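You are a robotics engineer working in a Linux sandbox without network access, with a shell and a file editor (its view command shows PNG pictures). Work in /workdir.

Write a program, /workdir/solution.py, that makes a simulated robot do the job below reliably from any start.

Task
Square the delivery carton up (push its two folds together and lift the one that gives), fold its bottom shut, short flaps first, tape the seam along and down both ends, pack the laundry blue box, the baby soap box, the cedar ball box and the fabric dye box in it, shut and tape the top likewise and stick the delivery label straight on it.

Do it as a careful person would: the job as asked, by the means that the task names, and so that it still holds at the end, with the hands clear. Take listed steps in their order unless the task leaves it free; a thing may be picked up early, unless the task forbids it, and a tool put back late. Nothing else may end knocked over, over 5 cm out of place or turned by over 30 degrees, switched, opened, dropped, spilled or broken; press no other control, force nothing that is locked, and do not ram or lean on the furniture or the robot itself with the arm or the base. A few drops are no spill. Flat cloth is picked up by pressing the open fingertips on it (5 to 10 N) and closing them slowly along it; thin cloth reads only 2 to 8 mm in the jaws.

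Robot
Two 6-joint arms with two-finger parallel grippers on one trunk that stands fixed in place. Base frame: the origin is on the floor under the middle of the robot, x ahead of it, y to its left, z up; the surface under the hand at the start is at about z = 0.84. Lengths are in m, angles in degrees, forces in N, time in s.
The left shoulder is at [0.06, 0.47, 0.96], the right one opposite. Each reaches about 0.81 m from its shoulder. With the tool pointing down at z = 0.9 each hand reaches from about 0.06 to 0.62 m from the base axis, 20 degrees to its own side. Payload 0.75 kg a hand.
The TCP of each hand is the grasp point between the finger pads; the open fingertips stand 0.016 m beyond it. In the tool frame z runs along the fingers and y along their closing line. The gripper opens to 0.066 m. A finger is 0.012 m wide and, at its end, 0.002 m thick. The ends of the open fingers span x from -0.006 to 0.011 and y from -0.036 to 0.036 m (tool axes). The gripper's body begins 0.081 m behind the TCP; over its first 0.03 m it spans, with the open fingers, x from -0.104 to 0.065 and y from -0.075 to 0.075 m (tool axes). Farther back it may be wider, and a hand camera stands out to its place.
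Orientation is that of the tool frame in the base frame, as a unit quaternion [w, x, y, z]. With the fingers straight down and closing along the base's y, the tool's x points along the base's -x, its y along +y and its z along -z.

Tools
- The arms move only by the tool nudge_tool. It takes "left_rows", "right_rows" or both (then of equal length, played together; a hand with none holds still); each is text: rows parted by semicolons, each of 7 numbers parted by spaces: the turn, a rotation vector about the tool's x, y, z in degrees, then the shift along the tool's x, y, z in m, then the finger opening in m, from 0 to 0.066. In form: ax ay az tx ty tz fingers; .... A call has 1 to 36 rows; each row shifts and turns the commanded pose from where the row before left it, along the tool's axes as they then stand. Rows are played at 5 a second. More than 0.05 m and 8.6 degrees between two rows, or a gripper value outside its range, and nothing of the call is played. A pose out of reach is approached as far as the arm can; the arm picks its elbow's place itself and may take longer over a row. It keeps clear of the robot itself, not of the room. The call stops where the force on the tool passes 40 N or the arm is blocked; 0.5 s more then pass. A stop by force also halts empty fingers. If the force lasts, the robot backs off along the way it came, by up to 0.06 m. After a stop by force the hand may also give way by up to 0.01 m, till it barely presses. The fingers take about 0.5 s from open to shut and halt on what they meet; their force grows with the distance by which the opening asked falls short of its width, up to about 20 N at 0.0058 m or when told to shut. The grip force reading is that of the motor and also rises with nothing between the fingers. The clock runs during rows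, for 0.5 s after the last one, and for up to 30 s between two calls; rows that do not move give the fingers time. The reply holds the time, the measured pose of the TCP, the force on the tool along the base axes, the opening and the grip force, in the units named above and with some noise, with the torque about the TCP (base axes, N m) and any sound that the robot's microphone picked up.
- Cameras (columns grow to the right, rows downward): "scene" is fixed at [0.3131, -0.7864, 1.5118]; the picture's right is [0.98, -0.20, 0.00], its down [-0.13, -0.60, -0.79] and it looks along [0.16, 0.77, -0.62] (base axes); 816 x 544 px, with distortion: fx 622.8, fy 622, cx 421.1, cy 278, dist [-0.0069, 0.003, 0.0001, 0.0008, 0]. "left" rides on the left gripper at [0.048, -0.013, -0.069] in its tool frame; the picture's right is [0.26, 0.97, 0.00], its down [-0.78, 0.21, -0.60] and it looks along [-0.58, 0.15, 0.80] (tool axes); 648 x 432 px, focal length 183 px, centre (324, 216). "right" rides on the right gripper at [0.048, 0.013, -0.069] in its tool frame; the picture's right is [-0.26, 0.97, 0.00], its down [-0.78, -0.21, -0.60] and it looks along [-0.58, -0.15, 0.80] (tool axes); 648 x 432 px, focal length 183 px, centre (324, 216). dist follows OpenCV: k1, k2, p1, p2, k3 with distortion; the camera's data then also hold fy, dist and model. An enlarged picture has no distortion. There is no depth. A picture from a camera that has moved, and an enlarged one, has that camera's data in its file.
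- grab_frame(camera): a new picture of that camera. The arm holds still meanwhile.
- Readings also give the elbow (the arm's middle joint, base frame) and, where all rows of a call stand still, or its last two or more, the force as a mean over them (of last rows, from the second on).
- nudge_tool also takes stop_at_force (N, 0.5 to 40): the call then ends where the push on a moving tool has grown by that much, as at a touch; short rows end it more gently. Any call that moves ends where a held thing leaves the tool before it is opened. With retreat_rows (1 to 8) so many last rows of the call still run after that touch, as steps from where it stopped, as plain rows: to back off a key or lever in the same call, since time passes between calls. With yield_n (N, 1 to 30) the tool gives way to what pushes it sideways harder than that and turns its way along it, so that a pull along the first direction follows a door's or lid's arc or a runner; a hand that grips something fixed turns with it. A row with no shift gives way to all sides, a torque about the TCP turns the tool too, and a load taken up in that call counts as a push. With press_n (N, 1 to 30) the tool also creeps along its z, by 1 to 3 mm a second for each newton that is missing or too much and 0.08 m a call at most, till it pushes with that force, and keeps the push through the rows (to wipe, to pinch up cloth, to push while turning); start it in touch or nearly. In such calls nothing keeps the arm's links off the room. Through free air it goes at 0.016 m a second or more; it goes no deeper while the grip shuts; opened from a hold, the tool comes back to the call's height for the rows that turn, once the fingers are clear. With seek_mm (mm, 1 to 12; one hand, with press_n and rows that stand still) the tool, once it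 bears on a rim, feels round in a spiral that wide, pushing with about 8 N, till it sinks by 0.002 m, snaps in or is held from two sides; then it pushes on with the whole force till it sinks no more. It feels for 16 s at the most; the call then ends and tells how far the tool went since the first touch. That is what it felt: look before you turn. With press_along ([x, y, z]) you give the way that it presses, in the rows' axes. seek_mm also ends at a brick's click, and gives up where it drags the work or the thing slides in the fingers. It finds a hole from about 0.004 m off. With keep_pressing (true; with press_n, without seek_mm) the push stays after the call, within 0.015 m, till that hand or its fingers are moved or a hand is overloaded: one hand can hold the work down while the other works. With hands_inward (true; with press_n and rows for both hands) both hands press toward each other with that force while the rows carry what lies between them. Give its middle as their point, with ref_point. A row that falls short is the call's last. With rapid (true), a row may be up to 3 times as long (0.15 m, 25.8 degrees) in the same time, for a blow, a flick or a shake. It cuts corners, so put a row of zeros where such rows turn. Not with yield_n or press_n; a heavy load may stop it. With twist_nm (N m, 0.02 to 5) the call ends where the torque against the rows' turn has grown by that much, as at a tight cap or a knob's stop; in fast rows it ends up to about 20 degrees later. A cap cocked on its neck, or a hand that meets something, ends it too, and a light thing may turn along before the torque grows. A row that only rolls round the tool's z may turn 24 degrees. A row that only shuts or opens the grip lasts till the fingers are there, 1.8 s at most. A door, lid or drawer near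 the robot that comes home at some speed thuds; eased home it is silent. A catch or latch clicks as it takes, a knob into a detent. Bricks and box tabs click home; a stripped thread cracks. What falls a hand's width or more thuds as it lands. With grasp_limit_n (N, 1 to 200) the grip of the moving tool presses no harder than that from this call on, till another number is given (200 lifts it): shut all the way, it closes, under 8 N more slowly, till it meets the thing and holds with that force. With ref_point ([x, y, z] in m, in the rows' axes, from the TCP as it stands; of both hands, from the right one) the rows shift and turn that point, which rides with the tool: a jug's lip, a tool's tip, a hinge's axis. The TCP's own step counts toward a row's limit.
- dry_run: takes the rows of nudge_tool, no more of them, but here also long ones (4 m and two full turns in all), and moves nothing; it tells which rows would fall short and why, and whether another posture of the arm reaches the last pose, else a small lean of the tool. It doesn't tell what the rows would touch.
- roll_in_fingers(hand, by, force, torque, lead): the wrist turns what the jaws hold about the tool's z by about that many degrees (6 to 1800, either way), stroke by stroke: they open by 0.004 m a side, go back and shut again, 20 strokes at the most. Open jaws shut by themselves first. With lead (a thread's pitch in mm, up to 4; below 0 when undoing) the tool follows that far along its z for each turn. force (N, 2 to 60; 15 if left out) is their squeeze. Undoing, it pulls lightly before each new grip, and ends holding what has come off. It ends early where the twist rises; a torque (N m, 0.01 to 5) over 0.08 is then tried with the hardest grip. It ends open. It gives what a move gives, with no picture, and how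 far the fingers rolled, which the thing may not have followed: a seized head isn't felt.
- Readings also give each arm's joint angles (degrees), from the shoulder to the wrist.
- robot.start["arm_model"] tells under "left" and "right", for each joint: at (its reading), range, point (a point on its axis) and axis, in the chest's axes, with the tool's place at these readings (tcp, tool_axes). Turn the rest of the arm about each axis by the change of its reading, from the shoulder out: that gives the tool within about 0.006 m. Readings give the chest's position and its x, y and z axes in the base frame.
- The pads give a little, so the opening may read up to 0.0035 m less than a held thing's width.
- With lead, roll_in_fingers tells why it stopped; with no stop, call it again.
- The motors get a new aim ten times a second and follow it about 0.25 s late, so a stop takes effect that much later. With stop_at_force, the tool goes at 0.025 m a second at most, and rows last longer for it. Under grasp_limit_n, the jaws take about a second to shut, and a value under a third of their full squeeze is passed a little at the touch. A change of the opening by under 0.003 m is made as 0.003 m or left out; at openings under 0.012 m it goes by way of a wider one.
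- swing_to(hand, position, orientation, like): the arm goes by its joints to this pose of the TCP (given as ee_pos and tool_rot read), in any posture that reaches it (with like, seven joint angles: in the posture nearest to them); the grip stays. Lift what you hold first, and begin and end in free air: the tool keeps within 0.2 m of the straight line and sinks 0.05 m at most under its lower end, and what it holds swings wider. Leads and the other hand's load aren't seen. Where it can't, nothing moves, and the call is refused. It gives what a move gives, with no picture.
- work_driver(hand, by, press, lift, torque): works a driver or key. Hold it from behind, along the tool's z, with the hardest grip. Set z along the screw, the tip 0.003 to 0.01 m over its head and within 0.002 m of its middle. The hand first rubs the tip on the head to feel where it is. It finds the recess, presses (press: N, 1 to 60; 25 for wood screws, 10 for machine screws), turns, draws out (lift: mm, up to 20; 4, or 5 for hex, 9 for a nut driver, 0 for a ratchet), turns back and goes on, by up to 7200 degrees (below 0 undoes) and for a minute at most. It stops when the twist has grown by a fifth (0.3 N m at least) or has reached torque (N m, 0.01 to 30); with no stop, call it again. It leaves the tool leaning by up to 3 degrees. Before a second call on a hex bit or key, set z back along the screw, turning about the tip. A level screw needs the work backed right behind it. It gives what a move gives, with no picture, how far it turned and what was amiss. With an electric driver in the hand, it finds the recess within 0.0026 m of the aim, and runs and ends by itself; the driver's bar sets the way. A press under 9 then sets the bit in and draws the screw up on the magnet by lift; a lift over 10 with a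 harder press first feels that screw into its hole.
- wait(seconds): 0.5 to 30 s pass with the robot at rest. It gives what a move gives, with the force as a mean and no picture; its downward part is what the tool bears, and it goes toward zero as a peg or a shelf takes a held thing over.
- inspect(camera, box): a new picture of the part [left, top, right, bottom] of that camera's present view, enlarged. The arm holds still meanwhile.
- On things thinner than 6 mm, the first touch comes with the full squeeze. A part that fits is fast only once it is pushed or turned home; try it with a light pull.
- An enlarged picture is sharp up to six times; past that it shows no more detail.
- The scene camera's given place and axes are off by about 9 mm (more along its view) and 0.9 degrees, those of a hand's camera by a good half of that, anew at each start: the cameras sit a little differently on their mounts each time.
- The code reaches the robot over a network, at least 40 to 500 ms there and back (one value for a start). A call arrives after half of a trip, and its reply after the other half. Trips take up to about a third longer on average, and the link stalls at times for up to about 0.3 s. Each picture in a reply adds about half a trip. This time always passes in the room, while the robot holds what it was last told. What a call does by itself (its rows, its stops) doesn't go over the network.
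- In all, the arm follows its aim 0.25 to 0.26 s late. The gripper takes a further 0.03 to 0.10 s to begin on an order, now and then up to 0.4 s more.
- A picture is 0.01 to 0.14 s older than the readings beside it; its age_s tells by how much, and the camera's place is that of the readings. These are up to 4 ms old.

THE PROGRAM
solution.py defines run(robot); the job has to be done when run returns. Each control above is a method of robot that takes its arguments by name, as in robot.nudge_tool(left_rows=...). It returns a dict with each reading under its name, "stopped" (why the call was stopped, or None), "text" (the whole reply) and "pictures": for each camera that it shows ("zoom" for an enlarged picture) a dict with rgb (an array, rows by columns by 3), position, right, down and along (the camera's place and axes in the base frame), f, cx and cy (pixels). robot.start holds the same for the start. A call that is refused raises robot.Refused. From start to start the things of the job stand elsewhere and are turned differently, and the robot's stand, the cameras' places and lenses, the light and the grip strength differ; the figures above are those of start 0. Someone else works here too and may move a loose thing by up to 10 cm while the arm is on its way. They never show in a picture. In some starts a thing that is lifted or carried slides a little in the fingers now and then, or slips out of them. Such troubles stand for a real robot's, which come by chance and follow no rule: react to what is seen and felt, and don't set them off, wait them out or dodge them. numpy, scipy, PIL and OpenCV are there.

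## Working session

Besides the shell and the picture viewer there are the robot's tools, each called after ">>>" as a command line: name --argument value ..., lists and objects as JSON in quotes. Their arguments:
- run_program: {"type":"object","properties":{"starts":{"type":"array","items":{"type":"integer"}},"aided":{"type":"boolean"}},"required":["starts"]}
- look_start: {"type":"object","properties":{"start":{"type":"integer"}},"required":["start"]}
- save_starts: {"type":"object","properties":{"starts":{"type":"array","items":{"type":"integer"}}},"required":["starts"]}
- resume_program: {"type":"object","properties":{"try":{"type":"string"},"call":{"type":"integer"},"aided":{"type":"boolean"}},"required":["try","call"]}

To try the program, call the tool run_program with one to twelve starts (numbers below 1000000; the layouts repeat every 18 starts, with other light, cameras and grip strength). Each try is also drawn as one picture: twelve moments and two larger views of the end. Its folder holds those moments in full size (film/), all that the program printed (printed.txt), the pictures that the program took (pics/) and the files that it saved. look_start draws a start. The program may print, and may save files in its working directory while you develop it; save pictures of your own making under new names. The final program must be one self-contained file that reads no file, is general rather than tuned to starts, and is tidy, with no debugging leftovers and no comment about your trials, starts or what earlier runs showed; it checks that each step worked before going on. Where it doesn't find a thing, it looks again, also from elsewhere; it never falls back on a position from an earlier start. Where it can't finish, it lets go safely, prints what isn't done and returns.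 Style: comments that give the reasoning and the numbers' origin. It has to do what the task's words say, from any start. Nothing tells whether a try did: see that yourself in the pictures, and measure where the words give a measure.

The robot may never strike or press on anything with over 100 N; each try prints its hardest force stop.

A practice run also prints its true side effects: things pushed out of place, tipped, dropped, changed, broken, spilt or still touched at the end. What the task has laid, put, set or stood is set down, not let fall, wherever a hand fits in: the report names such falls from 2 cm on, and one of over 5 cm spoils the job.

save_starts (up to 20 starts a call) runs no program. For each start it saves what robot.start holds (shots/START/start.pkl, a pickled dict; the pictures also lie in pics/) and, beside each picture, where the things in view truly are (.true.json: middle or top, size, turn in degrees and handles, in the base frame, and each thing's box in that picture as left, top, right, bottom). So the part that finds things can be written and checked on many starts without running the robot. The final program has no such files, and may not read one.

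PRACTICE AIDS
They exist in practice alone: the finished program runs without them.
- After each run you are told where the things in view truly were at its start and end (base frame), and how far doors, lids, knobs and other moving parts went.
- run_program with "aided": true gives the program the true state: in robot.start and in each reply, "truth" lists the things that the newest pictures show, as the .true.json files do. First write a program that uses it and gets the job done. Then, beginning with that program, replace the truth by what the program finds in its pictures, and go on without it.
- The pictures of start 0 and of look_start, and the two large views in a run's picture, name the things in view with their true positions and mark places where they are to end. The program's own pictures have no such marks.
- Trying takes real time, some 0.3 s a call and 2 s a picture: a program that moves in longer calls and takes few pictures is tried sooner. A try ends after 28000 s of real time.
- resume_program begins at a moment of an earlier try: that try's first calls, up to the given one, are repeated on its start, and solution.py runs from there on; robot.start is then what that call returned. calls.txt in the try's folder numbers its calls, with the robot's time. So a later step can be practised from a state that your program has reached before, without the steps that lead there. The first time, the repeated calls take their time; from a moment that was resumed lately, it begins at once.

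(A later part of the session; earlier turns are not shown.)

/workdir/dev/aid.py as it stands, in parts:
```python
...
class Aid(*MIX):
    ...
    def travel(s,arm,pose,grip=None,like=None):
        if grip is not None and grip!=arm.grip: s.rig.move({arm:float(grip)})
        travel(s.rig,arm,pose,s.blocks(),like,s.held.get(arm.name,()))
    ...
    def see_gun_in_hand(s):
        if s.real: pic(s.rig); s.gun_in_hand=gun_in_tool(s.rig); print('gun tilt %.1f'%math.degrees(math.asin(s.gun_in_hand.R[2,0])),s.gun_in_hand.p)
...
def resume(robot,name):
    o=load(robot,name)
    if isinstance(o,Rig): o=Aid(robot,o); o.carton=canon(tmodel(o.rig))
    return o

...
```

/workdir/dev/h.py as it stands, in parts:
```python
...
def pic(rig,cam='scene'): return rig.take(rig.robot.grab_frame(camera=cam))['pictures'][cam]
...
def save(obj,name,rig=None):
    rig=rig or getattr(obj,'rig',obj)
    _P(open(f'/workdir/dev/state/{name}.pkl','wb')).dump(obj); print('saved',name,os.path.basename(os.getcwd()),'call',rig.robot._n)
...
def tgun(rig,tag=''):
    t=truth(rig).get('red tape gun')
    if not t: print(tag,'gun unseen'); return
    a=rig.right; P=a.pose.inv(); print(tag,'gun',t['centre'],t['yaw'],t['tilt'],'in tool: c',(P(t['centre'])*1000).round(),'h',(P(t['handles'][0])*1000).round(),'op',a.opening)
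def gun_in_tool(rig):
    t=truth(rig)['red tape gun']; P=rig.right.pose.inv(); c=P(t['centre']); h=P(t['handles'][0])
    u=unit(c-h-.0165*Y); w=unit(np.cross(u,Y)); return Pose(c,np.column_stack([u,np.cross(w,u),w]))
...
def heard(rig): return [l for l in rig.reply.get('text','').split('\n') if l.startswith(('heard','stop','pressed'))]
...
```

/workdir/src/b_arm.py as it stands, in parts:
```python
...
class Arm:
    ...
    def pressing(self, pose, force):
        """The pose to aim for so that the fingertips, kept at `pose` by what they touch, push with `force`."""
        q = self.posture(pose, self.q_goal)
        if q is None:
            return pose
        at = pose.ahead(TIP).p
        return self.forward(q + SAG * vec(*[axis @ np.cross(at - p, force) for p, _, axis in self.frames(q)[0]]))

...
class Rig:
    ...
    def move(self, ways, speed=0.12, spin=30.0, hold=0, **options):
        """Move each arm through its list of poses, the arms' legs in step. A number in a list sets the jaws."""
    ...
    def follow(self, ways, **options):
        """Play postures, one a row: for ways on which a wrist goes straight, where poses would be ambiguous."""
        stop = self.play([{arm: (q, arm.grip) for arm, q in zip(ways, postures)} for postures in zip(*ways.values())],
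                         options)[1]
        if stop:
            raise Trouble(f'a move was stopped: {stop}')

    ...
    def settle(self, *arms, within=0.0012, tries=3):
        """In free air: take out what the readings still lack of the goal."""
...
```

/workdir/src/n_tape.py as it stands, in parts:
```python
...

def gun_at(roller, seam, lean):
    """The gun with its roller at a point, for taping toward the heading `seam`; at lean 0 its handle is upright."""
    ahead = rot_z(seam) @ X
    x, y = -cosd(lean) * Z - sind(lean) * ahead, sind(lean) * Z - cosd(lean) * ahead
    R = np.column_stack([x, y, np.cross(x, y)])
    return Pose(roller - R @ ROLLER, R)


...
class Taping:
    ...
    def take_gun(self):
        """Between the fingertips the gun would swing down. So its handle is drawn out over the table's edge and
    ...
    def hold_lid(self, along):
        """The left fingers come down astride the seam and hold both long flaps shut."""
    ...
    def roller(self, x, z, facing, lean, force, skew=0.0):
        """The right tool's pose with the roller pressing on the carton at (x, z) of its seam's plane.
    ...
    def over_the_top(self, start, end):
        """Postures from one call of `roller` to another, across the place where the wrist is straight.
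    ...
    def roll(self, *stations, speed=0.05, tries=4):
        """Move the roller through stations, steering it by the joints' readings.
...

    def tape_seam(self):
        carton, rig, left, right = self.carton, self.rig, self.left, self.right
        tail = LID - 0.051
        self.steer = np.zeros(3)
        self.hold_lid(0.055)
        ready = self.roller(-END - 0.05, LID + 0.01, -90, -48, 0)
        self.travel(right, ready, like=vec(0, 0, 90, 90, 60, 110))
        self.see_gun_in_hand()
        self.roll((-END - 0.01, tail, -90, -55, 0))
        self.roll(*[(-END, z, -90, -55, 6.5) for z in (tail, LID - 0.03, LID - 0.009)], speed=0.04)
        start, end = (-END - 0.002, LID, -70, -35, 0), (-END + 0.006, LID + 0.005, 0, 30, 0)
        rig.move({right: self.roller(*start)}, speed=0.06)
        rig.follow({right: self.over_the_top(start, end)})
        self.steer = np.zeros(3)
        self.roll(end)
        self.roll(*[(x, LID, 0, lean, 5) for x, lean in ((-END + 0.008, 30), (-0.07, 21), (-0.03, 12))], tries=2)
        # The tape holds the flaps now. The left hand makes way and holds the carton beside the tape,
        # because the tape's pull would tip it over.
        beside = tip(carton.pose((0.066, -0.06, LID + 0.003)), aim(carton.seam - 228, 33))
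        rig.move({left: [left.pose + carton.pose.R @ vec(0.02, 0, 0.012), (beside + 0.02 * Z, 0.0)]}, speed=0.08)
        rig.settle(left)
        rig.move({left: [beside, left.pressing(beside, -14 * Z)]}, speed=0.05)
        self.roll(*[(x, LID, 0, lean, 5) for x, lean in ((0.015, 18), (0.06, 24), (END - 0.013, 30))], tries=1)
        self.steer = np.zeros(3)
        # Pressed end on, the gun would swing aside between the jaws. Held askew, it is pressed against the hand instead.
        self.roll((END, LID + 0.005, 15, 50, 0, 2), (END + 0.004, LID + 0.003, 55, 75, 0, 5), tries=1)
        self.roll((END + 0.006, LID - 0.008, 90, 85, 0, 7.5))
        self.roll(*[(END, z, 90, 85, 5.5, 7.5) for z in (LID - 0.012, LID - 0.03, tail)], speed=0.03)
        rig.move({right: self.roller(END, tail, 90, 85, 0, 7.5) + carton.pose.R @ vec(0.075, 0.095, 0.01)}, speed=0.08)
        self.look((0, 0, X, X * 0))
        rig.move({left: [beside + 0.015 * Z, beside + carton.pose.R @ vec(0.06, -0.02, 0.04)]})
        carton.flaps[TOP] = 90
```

View /tmp/m.png

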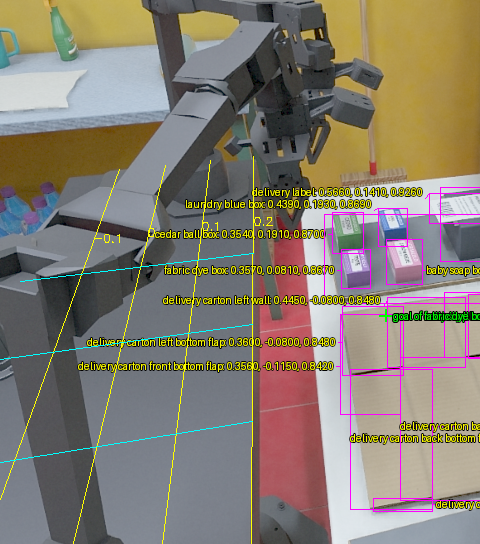

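```bash
cd /workdir
python3 - <<'E'
p='/workdir/src/n_tape.py'; s=open(p).read()
a=s.index("    def tape_seam(self):")
s=s[:a]+'''    def tape_seam(self):
        self.hold_lid(0.055)
        self.tape_first_wall()
        self.tape_lid()
        self.tape_last_wall()

    def tape_first_wall(self):
        rig, right = self.rig, self.right
        self.steer = np.zeros(3)
        self.travel(right, self.roller(-END - 0.05, LID + 0.01, -90, -48, 0), like=vec(0, 0, 90, 90, 60, 110))
        self.see_gun_in_hand()
        self.roll((-END - 0.01, TAIL, -90, -55, 0))
        self.roll(*[(-END, z, -90, -55, 6.5) for z in (TAIL, LID - 0.03, LID - 0.009)], speed=0.04)
        start, end = (-END - 0.002, LID, -70, -35, 0), (-END + 0.006, LID + 0.005, 0, 30, 0)
        rig.move({right: self.roller(*start)}, speed=0.06)
        rig.follow({right: self.over_the_top(start, end)})
        self.steer = np.zeros(3)
        self.roll(end)

    def tape_lid(self):
        carton, rig, left = self.carton, self.rig, self.left
        self.roll(*[(x, LID, 0, lean, 5) for x, lean in ((-END + 0.008, 30), (-0.07, 21), (-0.03, 12))], tries=2)
        # The tape holds the flaps now. The left hand makes way and holds the carton beside the tape,
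        # because the tape's pull would tip it over.
        beside = self.beside_seam()
        rig.move({left: [left.pose + carton.pose.R @ vec(0.02, 0, 0.012), (beside + 0.02 * Z, 0.0)]}, speed=0.08)
        rig.settle(left)
        rig.move({left: [beside, left.pressing(beside, -14 * Z)]}, speed=0.05)
        self.roll(*[(x, LID, 0, lean, 5) for x, lean in ((0.015, 18), (0.06, 24), (END - 0.013, 30))], tries=1)
        self.steer = np.zeros(3)
        carton.flaps[TOP] = 90

    def beside_seam(self):
        return tip(self.carton.pose((0.066, -0.06, LID + 0.003)), aim(self.carton.seam - 228, 33))

    def tape_last_wall(self):
        carton, rig, left, right = self.carton, self.rig, self.left, self.right
        # Pressed end on, the gun would swing aside between the jaws. Held askew, it is pressed against the hand instead.
        self.roll((END, LID + 0.005, 15, 50, 0, 2), (END + 0.004, LID + 0.003, 55, 75, 0, 5), tries=1)
        self.roll((END + 0.006, LID - 0.008, 90, 85, 0, SKEW))
        self.roll(*[(END, z, 90, 85, 5.5, SKEW) for z in (LID - 0.012, LID - 0.03, TAIL)], speed=0.03)
        off = self.roller(END, TAIL, 90, 85, 0, SKEW)
        rig.move({right: [off + carton.pose.R @ vec(0.035, 0.02, 0.01), off + carton.pose.R @ vec(0.055, 0.065, 0.115)]}, speed=0.08)
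        self.look((0, 0, X, X * 0))
        beside = self.beside_seam()
        rig.move({left: [beside + 0.015 * Z, beside + carton.pose.R @ vec(0.05, -0.01, 0.04)]})
'''
s=s.replace("def gun_at(roller","TAIL = LID - 0.051\nSKEW = 7.5\n\n\ndef gun_at(roller")
open(p,'w').write(s)
E
cat > solution.py <<'E'
import sys; sys.path.insert(0,'/workdir/dev')
from aid import *
def run(robot):
    j=resume(robot,'tcreased'); g=j.rig; L,R=g.arms; C0=j.carton.pose; j.boxes=()
    look=j.look; j.look=lambda t:None
    j.take_gun(); pic(g); tgun(g,'lifted')
    if R.opening>.015: return
    j.hold_lid(.055); j.tape_first_wall(); j.tape_lid(); del j.look; save(j,'tlid')
    def st(tag):
        if not j.real: return
        G=R.pose*gun_in_tool(g); u=C0.R.T@G.R[:,0]; ro=C0.inv()(G(ROLLER))
        print(tag,'piv %.1f'%math.degrees(math.asin(gun_in_tool(g).R[2,0])),'theta %.1f'%math.degrees(math.asin(u[1])),(ro*1000).round(),*heard(g))
    j.look=lambda t:None
    j.roll((END, LID + 0.005, 15, 50, 0, 2), (END + 0.004, LID + 0.003, 55, 75, 0, 5), tries=1)
    for skew,zs in ((12,(.012,.03,.051)),(10,(.012,)),(8,(.012,)),(6,(.012,)),(4,(.012,)),(0,(.012,)),(-4,(.012,))):
        j.roll((END + 0.006, LID - 0.012, 90, 85, 0, skew)); st(f'skew {skew} free')
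        for F in (2,4,6):
            j.roll((END, LID - .012, 90, 85, F, skew),tries=1,speed=.03); st(f'   F{F}')
        for z in zs[1:]: j.roll((END, LID - z, 90, 85, 5.5, skew),tries=1,speed=.03); st(f'   z{z}')
        j.roll((END + 0.006, LID - zs[-1], 90, 85, 0, skew),tries=1)
E
python3 dev/dry.py 2>&1 | tail -1
```

```text
dry ok
```

>>> resume_program --try "079_start0" --call 378 --aided true

```text
start 0: the program ran to its end; ended at 800 s after 83 calls; force stops 0; side effects: pc carton back top is still touched; pc gun is still touched; picture: runs/081_start0/film.png
truly, at the start (base frame, m): laundry blue box middle [0.439, 0.193, 0.869], turned -89.0 degrees; delivery carton inside top [0.4, -0.115, 0.918], turned -90.0 degrees; baby soap box middle [0.442, 0.083, 0.868], turned -89.0 degrees; cedar ball box middle [0.354, 0.191, 0.87], turned -89.0 degrees; fabric dye box middle [0.357, 0.081, 0.867], turned -89.0 degrees; delivery label middle [0.566, 0.141, 0.926], turned -89.0 degrees; delivery carton left bottom flap middle [0.36, -0.08, 0.848], turned to 0.0 degrees (shut 90.0, open 0.0); goods board middle [0.486, 0.139, 0.845], turned -89.0 degrees; delivery carton front bottom flap middle [0.356, -0.115, 0.842], turned to 0.0 degrees (shut 90.0, open 0.0); delivery carton left wall middle [0.445, -0.08, 0.848], turned to 2.0 degrees (shut 90.0, open 0.0); delivery carton back bottom flap middle [0.356, -0.265, 0.851], turned to 0.0 degrees (shut 90.0, open 0.0); label feeder middle [0.592, 0.142, 0.888], turned -89.0 degrees; delivery carton right bottom flap middle [0.36, -0.3, 0.844], turned to -0.0 degrees (shut 90.0, open 0.0); delivery carton back wall middle [0.445, -0.265, 0.851], turned to 178.0 degrees (shut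 90.0, open 0.0); delivery carton left top flap middle [0.53, -0.08, 0.848], turned to 0.0 degrees (shut 90.0, open 0.0); delivery carton front top flap middle [0.534, -0.115, 0.842], turned to 0.0 degrees (shut 90.0, open 0.0)
truly, at the end (base frame, m): delivery carton middle [0.301, -0.18, 0.893], turned 124.0 degrees; delivery label middle [0.566, 0.142, 0.926], turned -89.0 degrees; delivery carton right top flap middle [0.322, -0.073, 0.939], turned to 89.9 degrees (shut 90.0, open 0.0); delivery carton back top flap middle [0.392, -0.11, 0.943], turned to 90.2 degrees (shut 90.0, open 0.0); delivery carton back wall middle [0.424, -0.088, 0.892], turned to 92.5 degrees (shut 90.0, open 0.0); delivery carton right wall middle [0.299, -0.042, 0.892], turned to 87.5 degrees (shut 90.0, open 0.0); red tape gun middle [0.213, 0.091, 0.985], turned -66.0 degrees; delivery carton front top flap middle [0.332, -0.159, 0.943], turned to 90.1 degrees (shut 90.0, open 0.0); delivery carton left top flap middle [0.403, -0.196, 0.939], turned to 89.9 degrees (shut 90.0, open 0.0); delivery carton left wall middle [0.425, -0.227, 0.892], turned to 87.5 degrees (shut 90.0, open 0.0); goods board middle [0.486, 0.139, 0.845], turned -89.0 degrees; label feeder middle [0.592, 0.142, 0.888], turned -89.0 degrees; leaflet middle [0.768, -0.219, 0.973], turned -87.0 degrees
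truly, parts that move: delivery carton left bottom flap turns from 90 (shut) to 0 (open) degrees: 0 at the start, 0 to 0 on the way, 0 at the end; delivery carton front bottom flap turns from 90 (shut) to 0 (open) degrees: 0 at the start, 0 to 0 on the way, 0 at the end; delivery carton left wall turns from 90 (shut) to 0 (open) degrees: 2 at the start, 2 to 87.6 on the way, 87.5 at the end; delivery carton back bottom flap turns from 90 (shut) to 0 (open) degrees: 0 at the start, 0 to 0 on the way, 0 at the end; delivery carton right bottom flap turns from 90 (shut) to 0 (open) degrees: -0 at the start, -0 to -0 on the way, -0 at the end; delivery carton back wall turns from 90 (shut) to 0 (open) degrees: 178 at the start, 92.4 to 178 on the way, 92.5 at the end; delivery carton left top flap turns from 90 (shut) to 0 (open) degrees: 0 at the start, 0 to 90 on the way, 89.9 at the end; delivery carton front top flap turns from 90 (shut) to 0 (open) degrees: 0 at the start, 0 to 90.3 on the way, 90.1 at the end
lifted gun [0.323, -0.511, 0.997] 7.0 2 in tool: c [-73.  18. -54.] h [ 21.  -1. -55.] op 0.0114
gun tilt 1.8 [-0.074  0.021 -0.051]
saved tlid 081_start0 call 42
skew 12 free piv 1.8 theta -12.1 [138.  -2.  34.]
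   F2 piv 1.8 theta -12.1 [129.  -1.  36.]
   F4 piv 2.1 theta -12.6 [129.  -1.  38.] heard: rip
   F6 piv 0.8 theta -11.7 [128.   3.  37.]
   z0.03 piv -5.0 theta -6.1 [124.  25.  25.] heard: rip
   z0.051 piv -4.8 theta -6.6 [124.  24.  -3.]
skew 10 free piv -4.9 theta -3.4 [136.  24.  32.]
   F2 piv -4.9 theta -3.4 [127.  25.  33.]
   F4 piv -4.9 theta -3.1 [123.  26.  36.]
   F6 piv -4.7 theta -4.0 [123.  26.  36.]
skew 8 free piv -4.9 theta -1.4 [136.  24.  30.]
   F2 piv -5.2 theta -0.9 [125.  25.  37.]
   F4 piv -4.6 theta -1.7 [124.  24.  36.]
   F6 piv -4.9 theta -2.2 [124.  25.  37.]
skew 6 free piv -5.3 theta 1.0 [135.  27.  33.]
   F2 piv -4.9 theta 1.0 [128.  24.  33.]
   F4 piv -5.3 theta 0.9 [125.  25.  36.]
   F6 piv -4.6 theta -0.4 [124.  25.  36.]
skew 4 free piv -5.1 theta 2.7 [136.  25.  34.]
   F2 piv -4.8 theta 2.6 [128.  26.  35.]
   F4 piv -5.0 theta 2.6 [125.  26.  37.]
   F6 piv -4.7 theta 1.8 [125.  26.  36.]
skew 0 free piv -4.8 theta 7.0 [139.  24.  34.]
   F2 piv -4.6 theta 6.7 [130.  25.  37.]
   F4 piv -5.1 theta 6.7 [126.  24.  37.]
   F6 piv -5.1 theta 6.2 [126.  26.  35.]
skew -4 free piv -5.1 theta 10.8 [141.  24.  32.]
   F2 piv -4.8 theta 10.8 [133.  24.  34.]
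   F4 piv -5.0 theta 10.8 [129.  24.  36.]
   F6 piv -4.7 theta 10.0 [127.  23.  39.]
```

```bash
cd /workdir; ls; wc -l src/*.py dev/*.py
```

```text
dev
pics
runs
shots
solution.py
src
start0
  168 src/a_geom.py
  319 src/b_arm.py
   80 src/c_things.py
   75 src/d_ways.py
  133 src/m_close.py
  197 src/n_tape.py
   45 src/o_turn.py
  109 src/p_pack.py
   62 dev/aid.py
   20 dev/cal1.py
   33 dev/cal2.py
   53 dev/dry.py
  116 dev/h.py
   16 dev/kin.py
  145 dev/lib.py
   14 dev/mont.py
   18 dev/rect.py
   27 dev/search1.py
   21 dev/sysid.py
    7 dev/two.py
   95 dev/vis.py
 1753 total
```

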